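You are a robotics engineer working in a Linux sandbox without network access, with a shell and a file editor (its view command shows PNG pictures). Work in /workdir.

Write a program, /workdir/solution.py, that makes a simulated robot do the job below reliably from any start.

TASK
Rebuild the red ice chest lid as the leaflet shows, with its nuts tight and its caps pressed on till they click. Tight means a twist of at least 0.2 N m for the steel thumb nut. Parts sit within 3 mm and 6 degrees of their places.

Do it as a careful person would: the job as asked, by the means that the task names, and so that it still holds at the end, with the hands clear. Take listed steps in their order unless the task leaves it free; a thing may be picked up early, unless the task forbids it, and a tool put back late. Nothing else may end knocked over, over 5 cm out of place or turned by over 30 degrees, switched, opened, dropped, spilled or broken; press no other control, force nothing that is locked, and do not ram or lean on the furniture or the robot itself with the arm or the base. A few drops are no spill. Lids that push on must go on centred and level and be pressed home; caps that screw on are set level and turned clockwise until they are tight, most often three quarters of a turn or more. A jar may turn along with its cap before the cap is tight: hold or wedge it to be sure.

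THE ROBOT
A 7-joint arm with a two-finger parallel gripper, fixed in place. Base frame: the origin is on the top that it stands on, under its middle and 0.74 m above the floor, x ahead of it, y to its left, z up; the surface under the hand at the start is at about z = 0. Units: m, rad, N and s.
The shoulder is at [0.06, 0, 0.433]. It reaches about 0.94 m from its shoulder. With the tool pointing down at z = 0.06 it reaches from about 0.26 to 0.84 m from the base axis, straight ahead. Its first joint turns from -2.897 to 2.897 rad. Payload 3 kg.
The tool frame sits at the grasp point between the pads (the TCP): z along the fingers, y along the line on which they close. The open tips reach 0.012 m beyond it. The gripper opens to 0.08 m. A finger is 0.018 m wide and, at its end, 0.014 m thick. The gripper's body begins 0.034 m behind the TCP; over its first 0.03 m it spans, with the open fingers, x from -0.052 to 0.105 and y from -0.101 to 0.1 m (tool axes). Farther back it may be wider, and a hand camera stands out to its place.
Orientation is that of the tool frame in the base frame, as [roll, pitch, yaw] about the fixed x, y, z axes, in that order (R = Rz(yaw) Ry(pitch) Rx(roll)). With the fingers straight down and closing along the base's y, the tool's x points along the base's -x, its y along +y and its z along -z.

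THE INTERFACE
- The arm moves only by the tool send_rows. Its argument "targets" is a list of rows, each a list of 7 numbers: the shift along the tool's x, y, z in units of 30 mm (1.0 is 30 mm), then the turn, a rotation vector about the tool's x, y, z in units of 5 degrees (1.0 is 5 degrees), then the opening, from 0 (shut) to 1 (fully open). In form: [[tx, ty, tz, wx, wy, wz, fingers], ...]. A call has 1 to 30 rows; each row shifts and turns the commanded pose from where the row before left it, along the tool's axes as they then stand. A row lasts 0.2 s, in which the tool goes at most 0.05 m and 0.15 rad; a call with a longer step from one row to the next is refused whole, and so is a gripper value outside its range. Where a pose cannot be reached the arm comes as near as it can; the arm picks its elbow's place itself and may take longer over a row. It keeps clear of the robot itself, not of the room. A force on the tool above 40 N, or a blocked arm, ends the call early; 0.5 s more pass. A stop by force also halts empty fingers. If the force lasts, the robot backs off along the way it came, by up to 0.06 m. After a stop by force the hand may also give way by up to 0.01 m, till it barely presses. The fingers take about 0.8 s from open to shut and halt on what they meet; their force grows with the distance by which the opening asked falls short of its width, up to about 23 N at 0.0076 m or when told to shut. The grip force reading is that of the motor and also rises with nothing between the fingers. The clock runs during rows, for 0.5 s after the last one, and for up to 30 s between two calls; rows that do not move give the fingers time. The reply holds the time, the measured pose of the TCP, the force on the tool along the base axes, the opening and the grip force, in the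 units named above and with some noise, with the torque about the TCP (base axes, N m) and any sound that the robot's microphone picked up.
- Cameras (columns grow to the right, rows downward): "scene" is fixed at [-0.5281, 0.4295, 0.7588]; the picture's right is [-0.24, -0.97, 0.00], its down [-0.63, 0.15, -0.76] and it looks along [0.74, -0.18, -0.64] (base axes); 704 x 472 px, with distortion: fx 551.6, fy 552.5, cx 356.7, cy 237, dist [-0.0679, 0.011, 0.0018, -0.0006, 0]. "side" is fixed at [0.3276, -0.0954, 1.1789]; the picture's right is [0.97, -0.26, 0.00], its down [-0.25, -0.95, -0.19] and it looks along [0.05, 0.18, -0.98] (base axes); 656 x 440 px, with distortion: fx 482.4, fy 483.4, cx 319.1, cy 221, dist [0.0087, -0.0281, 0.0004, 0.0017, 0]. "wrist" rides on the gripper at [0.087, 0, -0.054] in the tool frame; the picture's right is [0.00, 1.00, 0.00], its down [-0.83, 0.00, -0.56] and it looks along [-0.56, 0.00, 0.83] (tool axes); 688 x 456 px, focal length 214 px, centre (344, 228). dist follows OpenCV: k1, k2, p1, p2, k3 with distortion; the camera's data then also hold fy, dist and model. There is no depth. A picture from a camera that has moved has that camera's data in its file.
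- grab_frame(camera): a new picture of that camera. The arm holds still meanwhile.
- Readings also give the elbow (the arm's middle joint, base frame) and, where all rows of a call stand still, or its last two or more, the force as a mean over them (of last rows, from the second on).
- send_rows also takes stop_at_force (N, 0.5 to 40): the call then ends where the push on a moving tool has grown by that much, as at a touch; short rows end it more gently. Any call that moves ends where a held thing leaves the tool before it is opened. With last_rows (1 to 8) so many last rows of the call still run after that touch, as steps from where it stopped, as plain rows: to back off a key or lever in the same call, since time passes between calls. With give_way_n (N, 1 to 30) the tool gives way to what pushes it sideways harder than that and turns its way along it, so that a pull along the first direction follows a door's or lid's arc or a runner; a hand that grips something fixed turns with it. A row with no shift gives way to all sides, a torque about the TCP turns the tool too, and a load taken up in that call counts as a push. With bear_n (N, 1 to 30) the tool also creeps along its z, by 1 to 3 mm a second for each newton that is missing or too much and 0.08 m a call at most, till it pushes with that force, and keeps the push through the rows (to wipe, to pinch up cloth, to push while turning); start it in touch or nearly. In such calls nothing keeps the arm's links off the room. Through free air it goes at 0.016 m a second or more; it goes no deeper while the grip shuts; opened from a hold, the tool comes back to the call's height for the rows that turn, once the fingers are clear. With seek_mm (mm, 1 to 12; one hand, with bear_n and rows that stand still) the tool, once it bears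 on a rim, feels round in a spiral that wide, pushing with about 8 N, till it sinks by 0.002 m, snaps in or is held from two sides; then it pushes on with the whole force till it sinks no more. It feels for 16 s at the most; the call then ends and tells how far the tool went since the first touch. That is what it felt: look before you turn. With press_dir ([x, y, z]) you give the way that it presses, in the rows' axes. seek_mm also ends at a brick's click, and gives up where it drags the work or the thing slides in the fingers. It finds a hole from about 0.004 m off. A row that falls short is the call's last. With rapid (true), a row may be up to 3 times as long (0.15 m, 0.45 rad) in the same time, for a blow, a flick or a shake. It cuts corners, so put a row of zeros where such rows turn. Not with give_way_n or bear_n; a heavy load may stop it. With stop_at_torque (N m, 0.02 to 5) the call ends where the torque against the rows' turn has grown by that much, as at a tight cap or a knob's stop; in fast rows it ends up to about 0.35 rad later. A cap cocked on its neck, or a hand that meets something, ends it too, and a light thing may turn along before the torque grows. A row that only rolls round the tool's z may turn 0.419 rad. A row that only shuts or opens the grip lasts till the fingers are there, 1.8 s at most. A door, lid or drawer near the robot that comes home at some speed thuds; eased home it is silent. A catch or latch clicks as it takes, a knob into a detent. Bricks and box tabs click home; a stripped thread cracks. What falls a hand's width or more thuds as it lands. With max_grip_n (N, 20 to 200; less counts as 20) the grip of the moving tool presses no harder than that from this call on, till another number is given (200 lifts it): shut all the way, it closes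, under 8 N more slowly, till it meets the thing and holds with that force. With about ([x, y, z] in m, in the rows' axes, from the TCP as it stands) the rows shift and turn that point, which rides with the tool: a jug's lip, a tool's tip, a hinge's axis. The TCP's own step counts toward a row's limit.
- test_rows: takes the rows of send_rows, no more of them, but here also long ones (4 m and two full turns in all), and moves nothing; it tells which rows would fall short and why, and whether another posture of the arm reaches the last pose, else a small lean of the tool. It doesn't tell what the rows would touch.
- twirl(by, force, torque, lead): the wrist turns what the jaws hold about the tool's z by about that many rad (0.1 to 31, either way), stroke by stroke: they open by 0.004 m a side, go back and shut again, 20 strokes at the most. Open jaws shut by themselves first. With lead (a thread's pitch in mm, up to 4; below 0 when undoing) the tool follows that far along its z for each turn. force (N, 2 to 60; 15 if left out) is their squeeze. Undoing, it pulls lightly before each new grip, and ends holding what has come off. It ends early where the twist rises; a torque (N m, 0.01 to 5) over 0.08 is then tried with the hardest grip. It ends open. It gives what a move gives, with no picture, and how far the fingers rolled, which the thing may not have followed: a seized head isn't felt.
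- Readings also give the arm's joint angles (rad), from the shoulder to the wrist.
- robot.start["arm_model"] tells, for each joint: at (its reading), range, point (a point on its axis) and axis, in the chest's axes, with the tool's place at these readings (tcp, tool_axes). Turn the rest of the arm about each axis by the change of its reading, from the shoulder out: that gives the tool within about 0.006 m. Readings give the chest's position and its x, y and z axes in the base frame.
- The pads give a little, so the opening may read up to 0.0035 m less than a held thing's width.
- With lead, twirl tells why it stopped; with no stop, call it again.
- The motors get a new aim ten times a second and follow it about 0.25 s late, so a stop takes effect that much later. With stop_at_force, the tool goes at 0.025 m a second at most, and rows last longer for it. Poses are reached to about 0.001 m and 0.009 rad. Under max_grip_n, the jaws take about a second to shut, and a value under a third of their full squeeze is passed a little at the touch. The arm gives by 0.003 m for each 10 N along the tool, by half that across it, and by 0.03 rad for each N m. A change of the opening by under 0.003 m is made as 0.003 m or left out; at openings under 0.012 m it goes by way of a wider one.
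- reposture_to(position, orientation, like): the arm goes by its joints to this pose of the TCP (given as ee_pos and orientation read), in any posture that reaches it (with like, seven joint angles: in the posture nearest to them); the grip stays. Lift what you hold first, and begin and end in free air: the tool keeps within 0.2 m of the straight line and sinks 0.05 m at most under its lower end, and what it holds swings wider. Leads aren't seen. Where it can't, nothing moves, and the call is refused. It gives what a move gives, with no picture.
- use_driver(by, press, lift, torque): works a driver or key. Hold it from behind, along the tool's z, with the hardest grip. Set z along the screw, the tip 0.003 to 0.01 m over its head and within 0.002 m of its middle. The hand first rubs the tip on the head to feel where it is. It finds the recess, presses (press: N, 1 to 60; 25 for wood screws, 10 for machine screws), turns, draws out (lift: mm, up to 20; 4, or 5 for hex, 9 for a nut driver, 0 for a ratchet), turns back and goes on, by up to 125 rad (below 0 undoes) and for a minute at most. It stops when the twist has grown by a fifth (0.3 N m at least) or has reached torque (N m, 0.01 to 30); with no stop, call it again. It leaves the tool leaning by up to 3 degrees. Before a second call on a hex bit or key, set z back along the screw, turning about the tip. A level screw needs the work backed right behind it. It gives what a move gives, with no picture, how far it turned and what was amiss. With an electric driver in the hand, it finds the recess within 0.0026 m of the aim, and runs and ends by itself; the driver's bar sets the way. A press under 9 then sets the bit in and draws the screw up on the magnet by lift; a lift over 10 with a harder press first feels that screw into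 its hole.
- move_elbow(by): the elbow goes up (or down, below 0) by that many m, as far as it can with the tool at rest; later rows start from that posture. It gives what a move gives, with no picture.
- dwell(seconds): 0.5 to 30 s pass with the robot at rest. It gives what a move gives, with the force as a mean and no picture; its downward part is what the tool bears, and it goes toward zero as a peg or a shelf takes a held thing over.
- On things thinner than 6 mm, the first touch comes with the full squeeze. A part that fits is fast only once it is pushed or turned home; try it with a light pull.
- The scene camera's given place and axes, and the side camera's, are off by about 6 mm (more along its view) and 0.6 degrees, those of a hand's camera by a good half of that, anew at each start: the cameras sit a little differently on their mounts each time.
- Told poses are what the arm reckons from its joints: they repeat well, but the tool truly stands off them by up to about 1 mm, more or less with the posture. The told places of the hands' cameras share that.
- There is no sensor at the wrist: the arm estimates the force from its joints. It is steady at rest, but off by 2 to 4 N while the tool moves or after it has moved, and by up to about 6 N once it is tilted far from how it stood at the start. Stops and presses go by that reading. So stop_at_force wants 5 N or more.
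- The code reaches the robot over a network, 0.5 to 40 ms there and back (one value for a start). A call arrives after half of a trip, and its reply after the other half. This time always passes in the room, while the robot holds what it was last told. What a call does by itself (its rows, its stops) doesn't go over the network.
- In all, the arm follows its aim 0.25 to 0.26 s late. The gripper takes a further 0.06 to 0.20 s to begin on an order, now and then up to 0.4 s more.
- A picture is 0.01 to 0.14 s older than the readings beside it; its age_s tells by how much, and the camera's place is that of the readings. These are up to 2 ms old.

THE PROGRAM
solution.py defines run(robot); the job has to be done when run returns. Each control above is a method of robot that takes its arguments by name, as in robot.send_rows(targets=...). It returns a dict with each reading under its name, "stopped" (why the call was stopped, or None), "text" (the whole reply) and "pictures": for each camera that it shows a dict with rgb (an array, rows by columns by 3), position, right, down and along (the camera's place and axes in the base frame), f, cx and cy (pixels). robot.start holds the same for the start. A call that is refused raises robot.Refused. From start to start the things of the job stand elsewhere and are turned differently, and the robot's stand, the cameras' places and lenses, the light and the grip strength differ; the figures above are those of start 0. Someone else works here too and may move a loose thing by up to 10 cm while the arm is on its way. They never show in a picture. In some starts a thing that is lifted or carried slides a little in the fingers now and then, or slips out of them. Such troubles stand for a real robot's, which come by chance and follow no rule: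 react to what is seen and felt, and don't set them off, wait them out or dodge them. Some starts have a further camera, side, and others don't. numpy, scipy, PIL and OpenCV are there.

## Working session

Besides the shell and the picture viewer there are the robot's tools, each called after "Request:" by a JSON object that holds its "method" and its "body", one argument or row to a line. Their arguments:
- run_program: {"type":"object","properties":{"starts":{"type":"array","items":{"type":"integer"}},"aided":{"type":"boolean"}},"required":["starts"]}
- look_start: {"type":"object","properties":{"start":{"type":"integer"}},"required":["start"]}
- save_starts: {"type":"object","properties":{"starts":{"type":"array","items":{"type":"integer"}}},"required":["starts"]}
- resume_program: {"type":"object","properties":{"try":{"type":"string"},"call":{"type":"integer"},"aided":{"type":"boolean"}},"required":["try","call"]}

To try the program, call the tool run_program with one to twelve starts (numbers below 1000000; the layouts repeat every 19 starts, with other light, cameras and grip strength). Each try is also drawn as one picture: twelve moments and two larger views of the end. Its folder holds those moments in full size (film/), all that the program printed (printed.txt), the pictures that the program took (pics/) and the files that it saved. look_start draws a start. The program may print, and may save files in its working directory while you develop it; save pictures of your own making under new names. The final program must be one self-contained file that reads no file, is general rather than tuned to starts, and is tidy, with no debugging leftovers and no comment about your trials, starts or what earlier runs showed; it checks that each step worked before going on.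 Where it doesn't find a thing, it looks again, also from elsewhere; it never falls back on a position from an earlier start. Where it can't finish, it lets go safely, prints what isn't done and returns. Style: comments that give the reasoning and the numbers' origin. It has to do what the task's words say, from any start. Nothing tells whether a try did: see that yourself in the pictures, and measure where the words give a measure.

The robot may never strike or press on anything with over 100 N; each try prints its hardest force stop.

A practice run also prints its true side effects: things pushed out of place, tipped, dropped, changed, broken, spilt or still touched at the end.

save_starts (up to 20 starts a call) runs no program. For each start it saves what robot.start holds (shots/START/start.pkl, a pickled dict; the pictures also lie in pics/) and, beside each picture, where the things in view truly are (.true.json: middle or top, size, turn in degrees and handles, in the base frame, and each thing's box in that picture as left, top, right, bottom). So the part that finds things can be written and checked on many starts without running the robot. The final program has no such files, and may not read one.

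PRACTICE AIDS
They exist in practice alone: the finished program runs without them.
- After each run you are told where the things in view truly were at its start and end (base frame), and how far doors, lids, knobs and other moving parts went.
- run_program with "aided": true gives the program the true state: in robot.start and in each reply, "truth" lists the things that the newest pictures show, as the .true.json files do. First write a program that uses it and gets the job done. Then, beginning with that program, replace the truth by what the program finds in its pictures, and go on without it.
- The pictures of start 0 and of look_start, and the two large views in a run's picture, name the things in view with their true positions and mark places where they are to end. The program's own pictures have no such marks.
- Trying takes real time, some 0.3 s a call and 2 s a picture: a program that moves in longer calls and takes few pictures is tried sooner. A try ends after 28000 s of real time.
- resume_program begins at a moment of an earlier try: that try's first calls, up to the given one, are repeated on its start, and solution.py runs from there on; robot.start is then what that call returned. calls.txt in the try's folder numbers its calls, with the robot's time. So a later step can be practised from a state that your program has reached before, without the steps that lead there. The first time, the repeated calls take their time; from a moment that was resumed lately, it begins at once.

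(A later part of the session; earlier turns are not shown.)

```bash
cd /workdir/dev; cat src/60_hands.py; cat tail_log.py tail_run.py build.sh
```

```text
# ---------------------------------------------------------------------------
# Picking parts up and setting them down.
# ---------------------------------------------------------------------------

def in_hand(part_pose, tool, grip):
    """The part's pose in the tool frame once the pads have centred it and lie flat on it."""
    pose = inverse(tool) @ part_pose
    middle, axis = carry(pose, [grip.middle])[0], pose[:3, :3] @ grip.axis
    swing = np.cross(axis, (0, np.sign(axis[1]), 0))
    swing = unit(swing) * np.arcsin(np.linalg.norm(swing))
    return shift(middle[0], 0, middle[2]) @ turn(*swing) @ shift(*-middle) @ pose


def attitude(yaw, tilt=0, roll=0):
    """The hand with its camera toward `yaw`, leaning back by `tilt` and sideways by `roll` (degrees)."""
    return turn(z=yaw * DEG) @ DOWN @ turn(y=tilt * DEG) @ turn(x=roll * DEG)


class Grip:
    """A way to take a part. It is given in mm and degrees, in the part's frame if that lies flat.

    The pads close at (x, y) on two faces `width` apart, the camera toward `yaw`, the lowest
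    fingertip `tips` above the underside. For tight places the hand may lean back (`tilt`) or
    sideways (`roll`), or stand turned (`skew`) or off the middle (`aside`): closing then draws
    the light part into line. The price is 0 for the best grip, and under 1 for upright ones.
    For a part that lies awry the figures refer to another `frame`. With that, or with a roll,
    the grip is rough: it holds the part too vaguely for mounting, and serves to lay it down anew.
    """

    def __init__(self, x, y, tips, yaw, width, price, tilt=0, roll=0, skew=0, aside=0, frame=None):
        self.rough, frame = frame is not None or roll != 0, np.eye(4) if frame is None else frame
        self.width = width * MM
        self.span = (width + 2 * abs(aside) + 30 * abs(np.sin(skew * DEG)) + 14 * abs(np.sin(roll * DEG))) * MM
        frame = frame @ shift(x * MM, y * MM, tips * MM + TIP * np.cos(tilt * DEG) + FINGER * abs(np.sin(tilt * DEG)))
        self.middle, self.axis = frame[:3, 3], (frame @ turn(z=yaw * DEG))[:3, 1]
        self.pose = frame @ attitude(yaw + skew, tilt, roll) @ shift(y=aside * MM)
        self.price = price + bool(tilt) + abs(tilt) / 40 + bool(skew or aside) + abs(skew) / 15 + abs(aside) / 16

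    @property
    def held(self):
        return in_hand(np.eye(4), self.pose, self)


@cache
def grips_for(kind):
    tilts, across, along = (0, 15, -15, 30, 43), (90, -90), (0, 180)
    if "foam" in kind:
        # 12 mm of the block between the pads, which is as much as will stand proud of the deck.
        ys = (0, -20, 20) if kind == "long foam" else (0, -10, 10)
        grips = [Grip(0, y, 17, yaw, 41, abs(y) / 60, tilt) for y, yaw, tilt in product(ys, across, tilts)]
        grips += [Grip(0, y, 17, yaw, 41, abs(y) / 60, tilt, aside=aside)
                  for y, yaw, tilt, aside in product(ys, across, (0, 20), (-8, 8, -16, 16))]
        # In the lane between shell and leaflet, the hand's broad side has to lean away from the leaflet.
        grips += [Grip(0, y, tips, yaw, 41, 4 + abs(y) / 60 + roll / 20, roll=side * roll, aside=side * aside)
                  for y, tips, yaw, side, roll, aside in
                  product(np.multiply(ys, 1.4), (14, 18), across, (-1, 1), (10, 15, 20), (0, 7, 14))]
        if kind == "short foam":
            grips += [Grip(0, 0, 17, yaw, 64, 0.6, tilt) for yaw, tilt in product(along, tilts)]
        return grips
    if kind in ("hinge", "latch"):
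        # By the ends of the row of holes, so that a push on the stud cannot tip the plate.
        if kind == "hinge":
            holds = [(0, 1, 90, 50, 0), (0, 9, 90, 50, 0.7), (0, 3.5, 0, 33, 1.5), (-18, 9, 0, 44, 1.5), (18, 9, 0, 44, 1.5)]
        else:
            holds = [(0, -1, 90, 52, 0), (0, -9, 90, 52, 0.7), (0, -11, 0, 48, 1.5)]
        return [Grip(x, y, 1.5, yaw + half, width, price, tilt, skew=skew)
                for (x, y, yaw, width, price), half, tilt, skew in product(holds, along, tilts, (0, -20, 20))]
    if kind == "liner":
        return [Grip(x, 0, 16.5, yaw, 17.4, abs(x) / 30, tilt) for x, yaw, tilt in product((0, -15, 15), along, tilts)]
    if kind == "shell":   # by the rib between the middle pockets, 2 mm off their floors
        return [Grip(0, y, 10, yaw, 16, abs(y) / 20, tilt) for y, yaw, tilt in product((0, -10, 10), across, tilts)]
    if kind == "lid":     # by the liner's handle, across it or end to end
        return [Grip(0, 0, 42, yaw, width, price, tilt) for yaws, width, price in ((along, 17.4, 0), (across, 70, 0.5))
                for yaw, tilt in product(yaws, tilts)]
    # At 9 mm the fingertips stay above the latch's hook beside a nut, and the liner's back beside a cap.
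    # Under the stand's plate the hand has to lean far back, and only the fingers' ends get there.
    width, yaws = 24 if kind == "nut" else 17.5, range(0, 360, 15)
    return ([Grip(0, 0, 9, yaw, width, 0, tilt) for yaw, tilt in product(yaws, tilts)]
            + [Grip(0, 0, 9, yaw, width, 1, tilt, aside=aside) for yaw, tilt, aside in product(yaws, (0, 30), (-20, 20))]
            + [Grip(-short * np.cos(yaw * DEG), -short * np.sin(yaw * DEG), 6.5, yaw, width, short / 10, tilt)
               for yaw, tilt, short in product(range(0, 360, 5), (43, 49, 55), (4, 7))])


def rough_grips(part):
    """The grips for a part that lies awry: on each pair of faces whose normal is about level."""
    x, y, z = np.eye(3)
    rim = [(np.cos(angle), np.sin(angle), 0) for angle in np.arange(0, 180, 15) * DEG]
    foam = [((0, along, 15), axis, width) for along in (0, -15, 15, -25, 25) for axis, width in ((x, 41), (z, 30))]
    holds = {"long foam": foam, "short foam": foam + [((0, 0, 15), y, 64)],
             "hinge": [((0, along, 4), x, 50) for along in (3, -6, 13)] + [((0, 3.5, 4), y, 33), ((0, 0, 4), z, 8)],
             "latch": [((0, along, 4), x, 52) for along in (-5, -16, 6)] + [((0, -11, 7), y, 48), ((0, -5, 4), z, 8)],
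             "liner": [((along, 0, 26), y, 17.4) for along in (0, -15, 15)],
             "nut": [((0, 0, 13), axis, 24) for axis in rim] + [((0, 0, 9), z, 18)],
             "cap": [((0, 0, 8.5), axis, 17.5) for axis in rim] + [((0, 0, 8.5), z, 17)]}[part.kind]
    grips = []
    for middle, axis, width in holds:
        east, north, up = part.pose[:3, :3] @ axis
        if abs(up) < (0.7 if PERIOD[part.kind] else 0.3):
            frame = level(*carry(part.pose, [np.array(middle) * MM])[0, :2], np.arctan2(-east, north),
                          carry(part.pose, [np.array(middle) * MM])[0, 2]) @ turn(x=np.arcsin(up))
            grips += [Grip(0, 0, -deep, yaw, width, (12 - deep) / 6 + 3 * abs(up) - bool(tilt), tilt, frame=inverse(part.pose) @ frame)
                      for deep, yaw, tilt in product((12, 9, 6, 3, 0, -5)[:5 + ("foam" in part.kind)], (0, 180),
                                                     (0, 15, -15, -27, 30, 43))]
    return grips


def releases(kind, grip):
    """Poses over a level spot in which a part in a rough grip may be let go, with prices; the best first.

    The hand leans as far as the table allows, to bring the part upright or at least nearer to it.
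    """
    hand, held, options = hand_spheres(grip.width + 6 * MM), grip.held, []
    for tilt, roll in product(range(-40, 66, 5), range(-50, 51, 10)):
        tool = attitude(0, tilt, roll)
        pose = turn(z=-heading(tool @ held)) @ tool @ held
        foot = carry(pose, SHAPES[kind].corners)[:, 2].min()
        fall = max(0, foot + 3 * MM - (carry(tool, hand[:, :3])[:, 2] - hand[:, 3]).min())
        lean = np.arccos(min(1, abs(pose[2, 2]) if "foam" in kind else max(-1, pose[2, 2])))
        price = lean / (8 * DEG) + fall / (4 * MM) + (abs(tilt) + abs(roll)) / 40
        options.append((price, shift(-pose[0, 3], -pose[1, 3], fall - foot) @ pose))
    return sorted(options, key=lambda option: option[0])


def touches_at(spots):
    """Poses in which the shut fingers stand on one of the spots, the first being the best; and their prices."""
    leans = [(0, 0), (20, 0), (-15, 0), (35, 0), *product((0, 15), (-32, -26, -15, 15, 26, 32))]
    poses, prices = [], []
    for (rank, spot), yaw, (tilt, roll) in product(enumerate(spots), range(0, 360, 10), leans):
        hand = attitude(yaw, tilt, roll)
        lowest = np.array([-FINGER * np.sign(hand[2, 0].round(3)), -14 * MM * np.sign(hand[2, 1].round(3)), TIP])
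        poses.append(shift(*spot) @ hand @ shift(*-lowest))
        prices.append(rank / 10 + (abs(tilt) + abs(roll)) / 30)
    return np.array(poses), np.array(prices)


# Where the fingertips can stand on a part to drag it (mm).
TOPS = {"long foam": [(0, 0, 30.5), (0, -25, 30.5), (0, 25, 30.5)], "short foam": [(0, 0, 30.5)],
        "hinge": [(0, 4, 8), (0, -7, 8), (-17, 0, 8), (17, 0, 8), (-18, 22, 12), (18, 22, 12)],
        "latch": [(0, -5, 8), (0, 7, 8), (-18, -14, 8), (18, -14, 8)],
        "liner": [(0, 0, 31), (-80, 0, 14.6), (80, 0, 14.6)], "nut": [(0, 0, 18)], "cap": [(0, 0, 17)]}


@dataclass(eq=False)
class Reach:
    """How to get at a part: the way leads along the fingers to the grip."""
    part: Part
    grip: Grip
    opening: float
    way: Way
    lift: Way = None   # the way by which the part could have come down


class Hands:
    """Takes and leaves parts."""

    HOVER = 0.075   # this far back from a grip, the part is in the middle of the hand's picture
    LIFT = 0.05     # carried this high, a part clears everything on the table or on the shell
    TOUCH = 6       # N; the force reading wanders by up to 4 N while the arm moves
    REGRIP = 8.0    # the price of a grip that has to be changed before the part can be mounted

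    def __init__(self, arm, bench, eyes):
        self.arm, self.bench, self.eyes = arm, bench, eyes
        self.grip = None
        self.origin = None    # where the held part was taken from
        self.way_out = []     # tool poses that lead from the work back to free air
        self.depth = 0        # how many parts are waiting for others to be moved
        self.doubted = None   # the pose of the part that last seemed to have moved under the hand

    def hold(self, part):
        self.bench.held = part
        self.arm.load = NOTHING if part is None else part.spheres

    def shut(self, kind):
        """Hard parts get the full grip, foam no more than it takes to hold it safely."""
        self.arm.set_fingers(0, max_grip_n=22 if "foam" in kind else 200)

    def feels(self, kind, grip):
        """Whether the shut fingers have the part. Foam gives by about 17 mm, the pads by up to 3.5 mm."""
        give = 30 * MM if "foam" in kind else 5 * MM
        return grip.width - give < self.arm.opening < grip.width + 3 * MM

    def carefully(self, stopped=None):
        """Check a move that was made with a part in the hand."""
        kind = self.bench.held.kind
        if self.arm.dropped or not self.feels(kind, self.grip):
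            raise Trouble(f"the {kind} slipped out of the fingers")
        if stopped:
            raise Trouble(f"a move with the {kind} was stopped: {stopped}")

    def back_out(self):
        """Go back to free air, from as far as the tool has got on its way in; gives the reason if that fails."""
        poses, self.way_out, here = self.way_out, [], self.arm.aim
        legs = [k for k, (a, b) in enumerate(zip(poses, poses[1:]), 1)
                if differ(a, here) + differ(here, b) < differ(a, b) + 2 * MM]
        return self.arm.move(*poses[max(legs, default=0):], step=0.02) if poses else None

    # -- picking --

    def reaches(self, part, grips, boxes):
        """The free ways to those grips, with 7 mm beside each pad or, at a price, 3 mm."""
        own = part.boxes(-0.5 * MM) if PERIOD[part.kind] else []
        for span, (room, penalty) in product({grip.span for grip in grips}, ((14 * MM, 0), (6 * MM, 0.5))):
            some, opening = [grip for grip in grips if grip.span == span], min(WIDE, span + room)
            ways = np.array([[part.pose @ grip.pose @ shift(z=-back) for back in (self.HOVER, 0.03, 0)] for grip in some])
            postures, costs = self.arm.postures(ways, opening, boxes + own)
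            # The robot itself stays 9 to 16 mm off its stand, and refuses rows that lead closer.
            for gap, others, rate in ((8 * MM, boxes, 100), (16 * MM, [], 200)):
                costs += rate * np.maximum(0, gap - self.arm.hand_gap(ways[:, -1], opening, others, table=False))
            costs += penalty
            for grip, poses, posture, cost in zip(some, ways, postures, costs):
                if np.isfinite(cost):
                    yield Reach(part, grip, opening, Way(cost + grip.price, poses, posture))

    def lifting(self, held, tool, grip, boxes):
        """The way by which a part, gripped at this tool pose, could have come down."""
        return self.arm.way_in([tool], grip.width, boxes, held.spheres, self.LIFT)

    def plan_pick(self, part, onward=lambda grip: 0.0, ignoring=()):
        """The cheapest Reach for a part, or None. `onward` gives the cost of going on from a grip."""
        boxes, grips = self.bench.obstacles(part, *ignoring), rough_grips(part) if part.awry else grips_for(part.kind)
        best, enough = None, np.inf   # reaches that cost more than `enough` will hardly be better in all
        for price in sorted({int(grip.price) for grip in grips}):
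            if price > enough:
                break
            found = self.reaches(part, [grip for grip in grips if int(grip.price) == price], boxes)
            for reach in sorted(found, key=lambda reach: reach.way.cost):
                if reach.way.cost > enough:
                    break
                there = reach.way.cost
                further = releases(part.kind, reach.grip)[0][0] if reach.grip.rough else onward(reach.grip)
                reach.way.cost += further
                if best is None or reach.way.cost < best.way.cost:
                    reach.lift = self.lifting(Part(part.kind, reach.grip.held), reach.way.poses[-1], reach.grip, boxes)
                if reach.lift:
                    best, enough = reach, there + (further if further >= self.REGRIP or reach.grip.rough else further / 2)
        return best

    def plan_any(self, parts, onward=lambda grip: 0.0):
        """The cheapest Reach for one of the parts; or None, after a look or a move so that there may be one."""
        if reaches := [reach for part in parts if (reach := self.plan_pick(part, onward))]:
            return min(reaches, key=lambda reach: reach.way.cost)
        if unchecked := [part for part in parts if part.merit < 1]:
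            self.eyes.check(unchecked)
        elif not (any(self.make_way(part, onward) for part in parts) or any(map(self.drag, parts))):
            for part in parts:
                self.bench.distrust(part)
            raise Blocked(f"no {parts[0].kind} can be reached", parts[0].pose)
        return None

    def inspect(self, part):
        """Measure a part from where the hand hovers over it."""
< truncated lines 252-381 >
...           self.bench.shell = part.pose
        else:
            self.bench.loose.append(part)
        self.back_out()
        self.eyes.round_up()

    def free_places(self, kind, yaws, boxes, margin):
        """Poses in which a part would lie on bare table, `margin` off the boxes."""
        body = SHAPES[kind].spheres
        body = body[body[:, 2] < 6 * MM]
        places = np.array([level(*spot[:2], heading(self.bench.frame) + yaw)
                           for spot, yaw in product(self.eyes.table_points(0.03), yaws)])
        places = places[self.bench.is_table(carry(places, body[:, :3]))]
        return places[clearance(boxes + STAND, carry(places, body[:, :3]), body[:, 3]) > margin]

    def awkwardness(self, part, spots):
        """How hard the part would be to take at each spot: for walls, neighbours and the arm's reach."""
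        cramped = np.min([box.distance(spots + (0, 0, 0.08)) for box in self.bench.furniture() + STAND], 0)
        crowded = np.min([box.distance(spots) for box in self.bench.obstacles(part)], 0) - part.shape.radius
        stretch = np.abs(np.linalg.norm(spots[:, :2] - AXIS, axis=1) - 0.48)
        behind = np.abs(np.arctan2(spots[:, 1], spots[:, 0] - AXIS[0]))   # the first joint ends at 2.9 rad
        return 10 * np.maximum(0, [0.125 - cramped, 0.03 - crowded, stretch - 0.18, (behind - 2.5) / 5]).sum(0)

    def put_aside(self, onward=lambda grip: 0.0):
        """Set the held part down on a free spot near by, from which it can be taken in a good grip."""
        arm, bench, held, rough = self.arm, self.bench, self.bench.held, self.grip.rough
        yaws = np.arange(0, 360, 30) * DEG
        places = self.free_places(held.kind, yaws if PERIOD[held.kind] else (0,), bench.obstacles() + bench.reserved,
                                  0.024 if rough else 0.015)
        spots = places[:, :3, 3]
        price = np.linalg.norm(spots[:, :2] - arm.pose[:2, 3], axis=1) + self.awkwardness(held, spots)
        # Each spot is tried in all its free turns; the place that the part came from comes last.
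        choices = [places[(spots == spot).all(1)] for spot in dict.fromkeys(map(tuple, spots[np.argsort(price)]))][:12]
        if not PERIOD[held.kind]:
            choices = [[choice[0] @ turn(z=yaw) for yaw in yaws] for choice in choices]
        rests = [pose for _, pose in releases(held.kind, self.grip)[:24:3]] if rough else [np.eye(4)]
        for rest, choice in product(rests, choices):
            if way := self.plan_place(choice @ rest, held, self.grip):
                part = Part(held.kind, choice[way.choice], 1.0)
                if (reach := self.plan_pick(part, onward)) and reach.way.cost < self.REGRIP:
                    return self.set_down(way, part)
        if way := self.plan_place([self.origin], held, self.grip):
            return self.set_down(way, Part(held.kind, self.origin, 1.0))
        raise Trouble(f"there is no free spot for the {held.kind}")

    def clear(self, in_way, areas=()):
        """Move all parts that are `in_way` to places outside the areas; gives whether any was moved."""
        kept, moved = self.bench.reserved, False
        self.bench.reserved, self.depth = kept + list(areas), self.depth + 1
        try:
            for _ in range(30):
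                if not (parts := list(filter(in_way, self.bench.loose))):
                    break
                reach, moved = self.plan_any(parts), True
                if reach and self.pick(reach):
                    self.put_aside()
        except Blocked as trouble:
            note(trouble)
            self.eyes.round_up()
        finally:
            self.bench.reserved, self.depth = kept, self.depth - 1
        return moved

    def make_way(self, part, onward):
        """Move the parts that block the hand's way to a part, or the lift after it; gives whether any was moved."""
        near = [other for other in self.bench.loose if other is not part and apart(other.pose, part.pose) < 0.4]
        if self.depth > 2 or not (reach := self.plan_pick(part, onward, near)):
            return False
        reach = self.plan_pick(part, onward, [other for other in near if self.plan_pick(other)]) or reach
        body = Part(part.kind, reach.grip.held)
        down, up = (np.concatenate([np.linspace(a, b, 8) for a, b in zip(way.poses, way.poses[1:])])
                    for way in (reach.way, reach.lift))

        def blocks(other):
            boxes = [other.box(3 * MM)]
            return other is not part and apart(other.pose, part.pose) > 5 * MM and min(
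                clearance(boxes, carry(poses, shape[:, :3]), shape[:, 3]).min() - margin for poses, shape, margin in (
                    (down, hand_spheres(reach.opening), 0), (up, hand_spheres(reach.grip.width + 6 * MM), 0),
                    (up[:-7], body.spheres, 0), (up[:1], body.spheres, 6 * MM))) < 0

        return self.clear(blocks, [body.within(pose).box(0.06) for pose in reach.lift.poses])

    def stands(self, spots, boxes):
        """The dozen best pairs of poses that bring the shut fingers down on one of the spots."""
        touches, prices = touches_at(spots)
        gaps = self.arm.hand_gap(touches, 0, boxes, table=False)
        prices = prices + 100 * np.maximum(0, 8 * MM - gaps)
        order = [k for k in np.argsort(prices) if gaps[k] > 0][:200]
        ways = np.array([[touch @ shift(z=-self.HOVER), touch] for touch in touches[order]]).reshape(-1, 2, 4, 4)
        costs = self.arm.postures(ways, 0, boxes)[1] + prices[order]
        return ways[[k for k in np.argsort(costs)[:12] if np.isfinite(costs[k])]]

    def strokes(self, part, moves, boxes):
        """Ways to set the shut fingers to a part, each with a stroke and the move that this should make.

        Hard parts follow fingertips that stand on them. Foam clings to the table as it does to the
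        tips, and follows only part of the way: it is better pushed from behind.
        """
        soft = "foam" in part.kind
        for move in moves if soft else ():
            line = part.pose[:3, 3] + (0, 0, 6 * MM) - np.arange(0, 0.09, 1 * MM)[:, None] * unit(move)
            yield self.stands(line[part.box().distance(line) > 12 * MM][:15:7], boxes + [part.box()]), move, move
        ways = self.stands(carry(part.pose, np.array(TOPS[part.kind]) * MM), boxes)
        for move in moves:
            yield ways, move * (1 + soft), move

    def plan_drag(self, part):
        """The Way by which the shut fingers slide a part to where it can be taken, or toward there; or None."""
        boxes, body = self.bench.obstacles(part), part.spheres
        moves = np.array([(far * np.cos(angle), far * np.sin(angle), 0)
                          for far, angle in product((0.03, 0.06, 0.09), np.arange(0, 360, 15) * DEG)])
        # On its way the part must come no closer to anything than it is now, or than 5 mm.
        swept = body[:, :3] + np.linspace(0, moves, 9, axis=1)[:, :, None]
        gaps = clearance(boxes + STAND, swept, body[:, 3])
        moves = moves[(gaps.min(1) > min(gaps[0, 0], 5 * MM) - 0.5 * MM) & self.bench.is_table(swept[:, -1])]
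        price = self.awkwardness(part, part.pose[:3, 3] + moves) + np.linalg.norm(moves, axis=1)
        fallback, now = None, self.awkwardness(part, part.pose[None, :3, 3])
        for ways, stroke, move in self.strokes(part, moves[np.argsort(price)[:20]], boxes):
            paths = np.array([[hover, touch, shift(*stroke / 2) @ touch, shift(*stroke) @ touch, shift(*stroke) @ hover]
                              for hover, touch in ways]).reshape(-1, 5, 4, 4)
            postures, costs = self.arm.postures(paths, 0, boxes)
            if np.isfinite(costs).any():
                best = np.argmin(costs + np.arange(len(costs)) / 10)
                way = Way(costs[best], paths[best], postures[best])
                if self.plan_pick(Part(part.kind, shift(*move) @ part.pose), ignoring=[part]):
                    return way
                if fallback is None and self.awkwardness(part, part.pose[None, :3, 3] + move) < now:
                    fallback = way
        return fallback

    def drag(self, part):
        """Slide a flat part that cannot be gripped where it lies; gives whether there was a way to.

        The fingertips go 2 mm lower than their spot, which on top of a part presses with about 5 N.
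        """
        arm, before = self.arm, part.pose
        way = self.plan_drag(part) if part.kind in TOPS and not part.awry else None
        if way is None:
            return False
        arm.set_fingers(0)
        arm.travel(way.poses[0], way.posture)
        self.inspect(part)
        if differ(part.pose, before) > 0.02:
            return True
        hover, touch, middle, end, _ = shift(*part.pose[:3, 3] - before[:3, 3]) @ way.poses
        self.way_out, above = [hover], shift(z=4 * MM) @ touch
        if arm.move(above @ shift(z=-0.03)) or arm.move(above, stop_at_force=8):
            arm.vain.append(touch)
            raise Missing(f"the fingers did not get down to the {part.kind}", part.pose)
        arm.move(shift(z=-2 * MM) @ touch, step=0.002)
        arm.move(shift(z=-2 * MM) @ end, step=0.005, stop_at_force=15)
        self.way_out = [shift(*(0, 0, 6 * MM) + 3 * MM * unit((touch - end)[:3, 3])) @ arm.aim, arm.aim @ shift(z=-self.HOVER)]
        self.back_out()
        arm.set_fingers(WIDE)
        self.eyes.search(shift(*(middle - touch)[:3, 3]) @ part.pose, 0.09)
        return True
class Logged:
    """Development only."""
    PLAIN = ("t", "ee_pos", "orientation", "force", "mean force", "ft_torque", "opening", "gripper_force", "joint angles", "elbow", "chest position", "chest axes", "joints allow a turn about the tool's z of")
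    def __init__(self, robot):
        self.r = robot; self.start = robot.start; self.Refused = robot.Refused; self.n = 0
        self.f = open("log.txt", "w"); self.pics = []; self.last = robot.start; self.truth = robot.start.get("truth")
        global say, LOG, note
        np.set_printoptions(suppress=True, precision=2, linewidth=200)
        note = lambda *w: self.note('#', *w)
        LOG = self
        def say(*w):
            print(*w); self.note("## ", *w)
    def note(self, *w):
        print(*w, file=self.f, flush=True)
    def __getattr__(self, name):
        def call(**k):
            self.n += 1
            if self.last.get("t", 0) > 2500: raise SystemError("development time cap")
            short = {a: (np.round(np.sum(b, 0)[:6] * [30, 30, 30, 5, 5, 5], 1).tolist() + [round(b[-1][6] * 80, 1), len(b)] if a == "targets" else np.round(b, 3).tolist() if isinstance(b, (list, float)) else b) for a, b in k.items() if a not in ("like", "orientation")}
            try:
                r = getattr(self.r, name)(**k)
            except self.Refused as e:
                self.note(self.n, name, k if name == "reposture_to" else short, "REFUSED", e); raise
            if name == "grab_frame":
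                self.truth = r.get("truth"); self.note(self.n, name, "pic", len(self.pics))
                self.pics.append(dict(n=self.n, truth=self.truth, reading={a: self.last[a] for a in ("ee_pos", "orientation", "opening")}, held=(lambda h: h and (h.kind, h.pose))(self.__dict__.get("job") and self.job.bench.held), shell=self.__dict__.get("job") and self.job.bench.shell))
            elif "ee_pos" in r:
                self.last = r
                extra = " | ".join(l for l in r["text"].split("\n") if l and l.split(":")[0] not in self.PLAIN)
                self.note(self.n, f"t{r['t']:.0f}", name, *short.values(), "->", r["ee_pos"], "F", r.get("mean force", r["force"]), "T", r["ft_torque"], "op", r["opening"], r["gripper_force"], *(["q", np.round(r["joint angles"], 2).tolist()] if name == "reposture_to" else []), "<<" + extra + ">>" if extra else "")
            else:
                self.note(self.n, name, *short.values(), r["text"][:200])
            job = self.__dict__.get("job")
            if job and job.bench.held and r.get("truth") and "ee_pos" in r:
                held = job.bench.held
                T = shift(*r["ee_pos"]); T[:3, :3] = Rotation.from_euler("xyz", r["orientation"]).as_matrix()
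                c = (T @ held.box().frame)[:3, 3]
                ts = [t for t in r["truth"] if held.kind.split()[0] in t["name"]]
                if ts:
                    t = min(ts, key=lambda t: np.linalg.norm(t["centre"] - c))
                    self.note("   inhand", (T[:3, :3].T @ (t["centre"] - c) / MM).round(1), "yaw", round(wrap(t["yaw"] * DEG - heading(T @ held.pose), np.pi) / DEG, 1), "tilt", t["tilt"])
            return r
        return call


_run, _init, _mount, _recover = run, Job.__init__, Job.mount, Job.recover
def run(robot):
    import pickle, time, traceback
    robot = Logged(robot)
    troubles = []
    def dump(job):
        b = job.bench
        return dict(n=robot.n, pic=len(robot.pics), frame=b.frame, nest=b.nest, shell=b.shell, leaflet=b.leaflet, wood=np.packbits(b.wood), bounds=b.bounds,
                    loose=[(p.kind, p.pose.copy(), p.merit) for p in b.loose], mounted=[STEPS.index(p) for p in b.mounted],
                    held=b.held and (b.held.kind, b.held.pose), strays=[(p.kind, p.pose) for p in b.strays],
                    reading={a: job.arm.reading[a] for a in ("ee_pos", "orientation", "opening", "joint angles")})
    def init(self, r):
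        _init(self, r); robot.job = self
    def recover(self, trouble):
        troubles.append(dict(dump(self), why=str(trouble)))
        _recover(self, trouble)
    def mount(self, seat):
        note("=====", seat.kind, "cpu", round(time.process_time()))
        _mount(self, seat)
        for t in robot.truth or []:
            c = carry(inverse(self.placed(seat).pose), [t["centre"]])[0]
            if np.linalg.norm(c) < 0.03 and seat.kind.split()[0] in t["name"]: note("TRUTH", t["name"], c / MM, t["yaw"], t["tilt"], t["foot_top_z"])
    _pick = Hands.pick
    def pick(self, reach):
        g = reach.grip
        note("pick", reach.part.kind, "at", (inverse(self.bench.frame) @ reach.part.pose)[:3, 3] / MM, "cost", round(float(reach.way.cost), 1), "price", round(float(g.price), 1), "lean", round(np.arccos(-reach.way.poses[-1][2, 2]) / DEG), "rough" * g.rough, "awry" * bool(reach.part.awry))
        return _pick(self, reach)
    Job.__init__, Job.mount, Job.recover, Hands.pick = init, mount, recover, pick
    try:
        _run(robot)
    except Exception:
        note(traceback.format_exc()); raise
    finally:
        job = robot.job
        pickle.dump(dict(pics=robot.pics, mount=job.eyes.mount, shell=job.bench.shell, deck=job.eyes.deck_colour, lens=job.eyes.lens.pose, troubles=troubles, end=dump(job)), open("state.pkl", "wb"))
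#!/bin/bash
# build.sh [tail.py ...] : concatenates the sources (and optional development tails) into solution.py
cd /workdir; cat dev/src/*.py > dev/sol.py; cat dev/sol.py "$@" > solution.py; python3 -c "import ast;ast.parse(open('solution.py').read())"
```

```bash
cd /workdir/dev; sed -n 248,385p src/60_hands.py
```

```text
        return None

    def inspect(self, part):
        """Measure a part from where the hand hovers over it."""
        view = self.eyes.snap()
        if part.kind not in WHOLE:
            if not self.eyes.identify(part, [view]):
                raise Missing(f"the {part.kind} is not where it was seen", part.pose)
        elif (pose := self.bench.shell_in(view, part.pose[:3, 3])) is not None:
            part.pose = pose
        else:
            self.eyes.follow_shell()
            raise Trouble("the shell had moved")

    def has_moved(self, part):
        """A last look before closing: an oblong part may have slid along the pads unfelt."""
        if not PERIOD[part.kind] or part.kind in WHOLE or part.awry or (
                self.doubted is not None and differ(self.doubted, part.pose) < 3 * MM):
            return False
        fit = fit_part([self.eyes.snap()], part, 8 * MM)
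        note("last look", round(fit.support, 2), fit.count, (fit.pose[:3, 3] - part.pose[:3, 3]) / MM)
        self.doubted = part.pose if fit.support < 0.3 or apart(fit.pose, part.pose) > 3 * MM else None
        return self.doubted is not None

    def draw_in(self, reach):
        """Draw a part into line with the pads and measure it anew, as that shifts it along them by 2 to 4 mm."""
        arm, part = self.arm, reach.part
        self.shut(part.kind)
        drawn = arm.pose @ in_hand(part.pose, arm.pose, reach.grip)
        arm.set_fingers(reach.opening)
        fit = fit_part([self.eyes.snap()], Part(part.kind, level(*drawn[:2, 3], heading(drawn))), 5 * MM)
        note("drawn in", round(fit.support, 2), fit.count, (inverse(drawn) @ fit.pose)[:3, 3] / MM)
        if fit.support > 0.5 and fit.count > 15:
            part.pose = fit.pose

    def missed(self, part, message):
        """The Trouble after a grip that failed: the part was seen amiss, or has been upset."""
        self.bench.distrust(part)
        return Missing(message, part.pose)

    def pick(self, reach):
        """Look once more from above a part, take it and lift it. Gives False if it has to be planned anew."""
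        arm, part, grip = self.arm, reach.part, reach.grip
        kind, upward, hover, boxes = part.kind, part.pose[:3, 2], reach.way.poses[0], self.bench.obstacles(part)
        arm.set_fingers(reach.opening)
        arm.travel(hover, reach.way.posture)
        self.inspect(part)
        goal = part.pose @ grip.pose
        if not PERIOD[kind]:
            goal[:3, :3] = hover[:3, :3]
        if (part.kind != kind or part.pose[:3, 2] @ upward < 0 or differ(goal, reach.way.poses[-1]) > 0.03
                or arm.hand_gap(goal[None], reach.opening, boxes)[0] < -1.5 * MM):
            return False
        self.way_out = [goal @ shift(z=-self.HOVER)]
        stopped = arm.move(goal @ shift(z=-0.035))
        for force in (self.TOUCH, 1.5 * self.TOUCH) * (not stopped):   # the first stop may be a false one
            if arm.move(goal, stop_at_force=force) in (None, OUT_OF_REACH) or arm.told("passed its limit"):
                break
        barred = arm.told(OUT_OF_REACH)
        short = np.linalg.norm(arm.pose[:3, 3] - goal[:3, 3]) > (5 * MM if barred else 2.5 * MM)
        if short:
            arm.vain.append(goal)
        if short and not barred:
            raise self.missed(part, f"the fingers did not get down to the {kind}")
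        if short or self.has_moved(part):
            self.back_out()
            return False
        if grip.span > grip.width and not grip.rough:
            self.draw_in(reach)
        self.shut(kind)
        gripped = arm.pose
        if not self.feels(kind, grip):
            width = arm.opening
            arm.set_fingers(reach.opening)
            raise self.missed(part, f"the fingers closed to {width / MM:.0f} mm on the {kind}")
        if part.awry and arm.move(shift(z=15 * MM) @ arm.aim, step=0.004, stop_at_force=9) and not arm.dropped:
            arm.set_fingers(reach.opening)
            raise self.missed(part, f"the {kind} is stuck")
        self.bench.loose = [other for other in self.bench.loose if other is not part]
        self.grip, self.origin = grip, part.pose
        self.hold(Part(kind, in_hand(part.pose, gripped, grip), 1.0))
        if way := self.lifting(self.bench.held, arm.aim, grip, boxes):
            self.way_out = list(way.poses[-2::-1])
        self.carefully(self.back_out())
        return True

    def take(self, plan):
        """Pick what `plan()` gives; plan anew if it gives nothing yet, or if a close look changes the plan."""
        for _ in range(20):
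            if (reach := plan()) and self.pick(reach):
                return
        raise Trouble("no part could be taken")

    # -- setting down --

    def plan_place(self, places, held, grip, prices=0.0):
        """The cheapest Way that sets the held part down in one of the poses, or None."""
        opening = min(WIDE, grip.width + 6 * MM)
        ends, hand = np.array(places) @ inverse(held.pose), hand_spheres(opening)
        # A hand that leans far back has little room above the table, and may have gripped a little low.
        ends[:, 2, 3] += np.maximum(0, 1 * MM - clearance([TABLE], carry(ends, hand[:, :3]), hand[:, 3]))
        return self.arm.way_in(ends, opening, self.bench.obstacles(held), held.spheres, self.LIFT, prices)

    def bring(self, way):
        """Carry the held part along a way until it is over the end."""
        self.arm.travel(way.poses[0], way.posture)
        self.way_out = list(way.poses[-2::-1])
        self.carefully(self.arm.move(*way.poses[1:-1], step=0.02, stop_at_force=15))

    def let_go(self):
        """Ease off first, or the fingertips would be pressed onto whatever bears the part."""
        self.arm.move(shift(z=1.2 * MM) @ self.arm.aim)
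        self.arm.set_fingers(self.grip.width + 6 * MM)
        self.hold(None)

    def set_down(self, way, part):
        """Carry the held part along a Way and lower it till it touches; it should then lie as `part` says."""
        arm, goal = self.arm, way.poses[-1]
        self.bring(way)
        self.carefully(arm.move(shift(z=min(15 * MM, arm.aim[2, 3] - goal[2, 3])) @ goal))
        # The first stop may be a false one. The heavy shell sags in the grip, and so touches early.
        for _ in range(2):
            if arm.pose[2, 3] > goal[2, 3] + (8 if part.kind in WHOLE and arm.reading["stopped"] else 2) * MM:
                arm.move(shift(z=-1 * MM) @ goal, step=0.003, stop_at_force=self.TOUCH)
                self.carefully()
        self.let_go()
        # A level leg would take the part along: leave straight upward wherever the stand allows.
        upward = [shift(z=z) @ arm.aim for z in np.linspace(self.LIFT, 0.01, 5)]
        if np.isfinite(arm.postures([upward], arm.opening, self.bench.furniture())[1][0]):
            self.way_out = upward[:1]
        if self.grip.rough:
            self.bench.strays.append(part)
        elif part.kind in WHOLE:
            self.bench.shell = part.pose
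        else:
            self.bench.loose.append(part)
        self.back_out()
        self.eyes.round_up()
```

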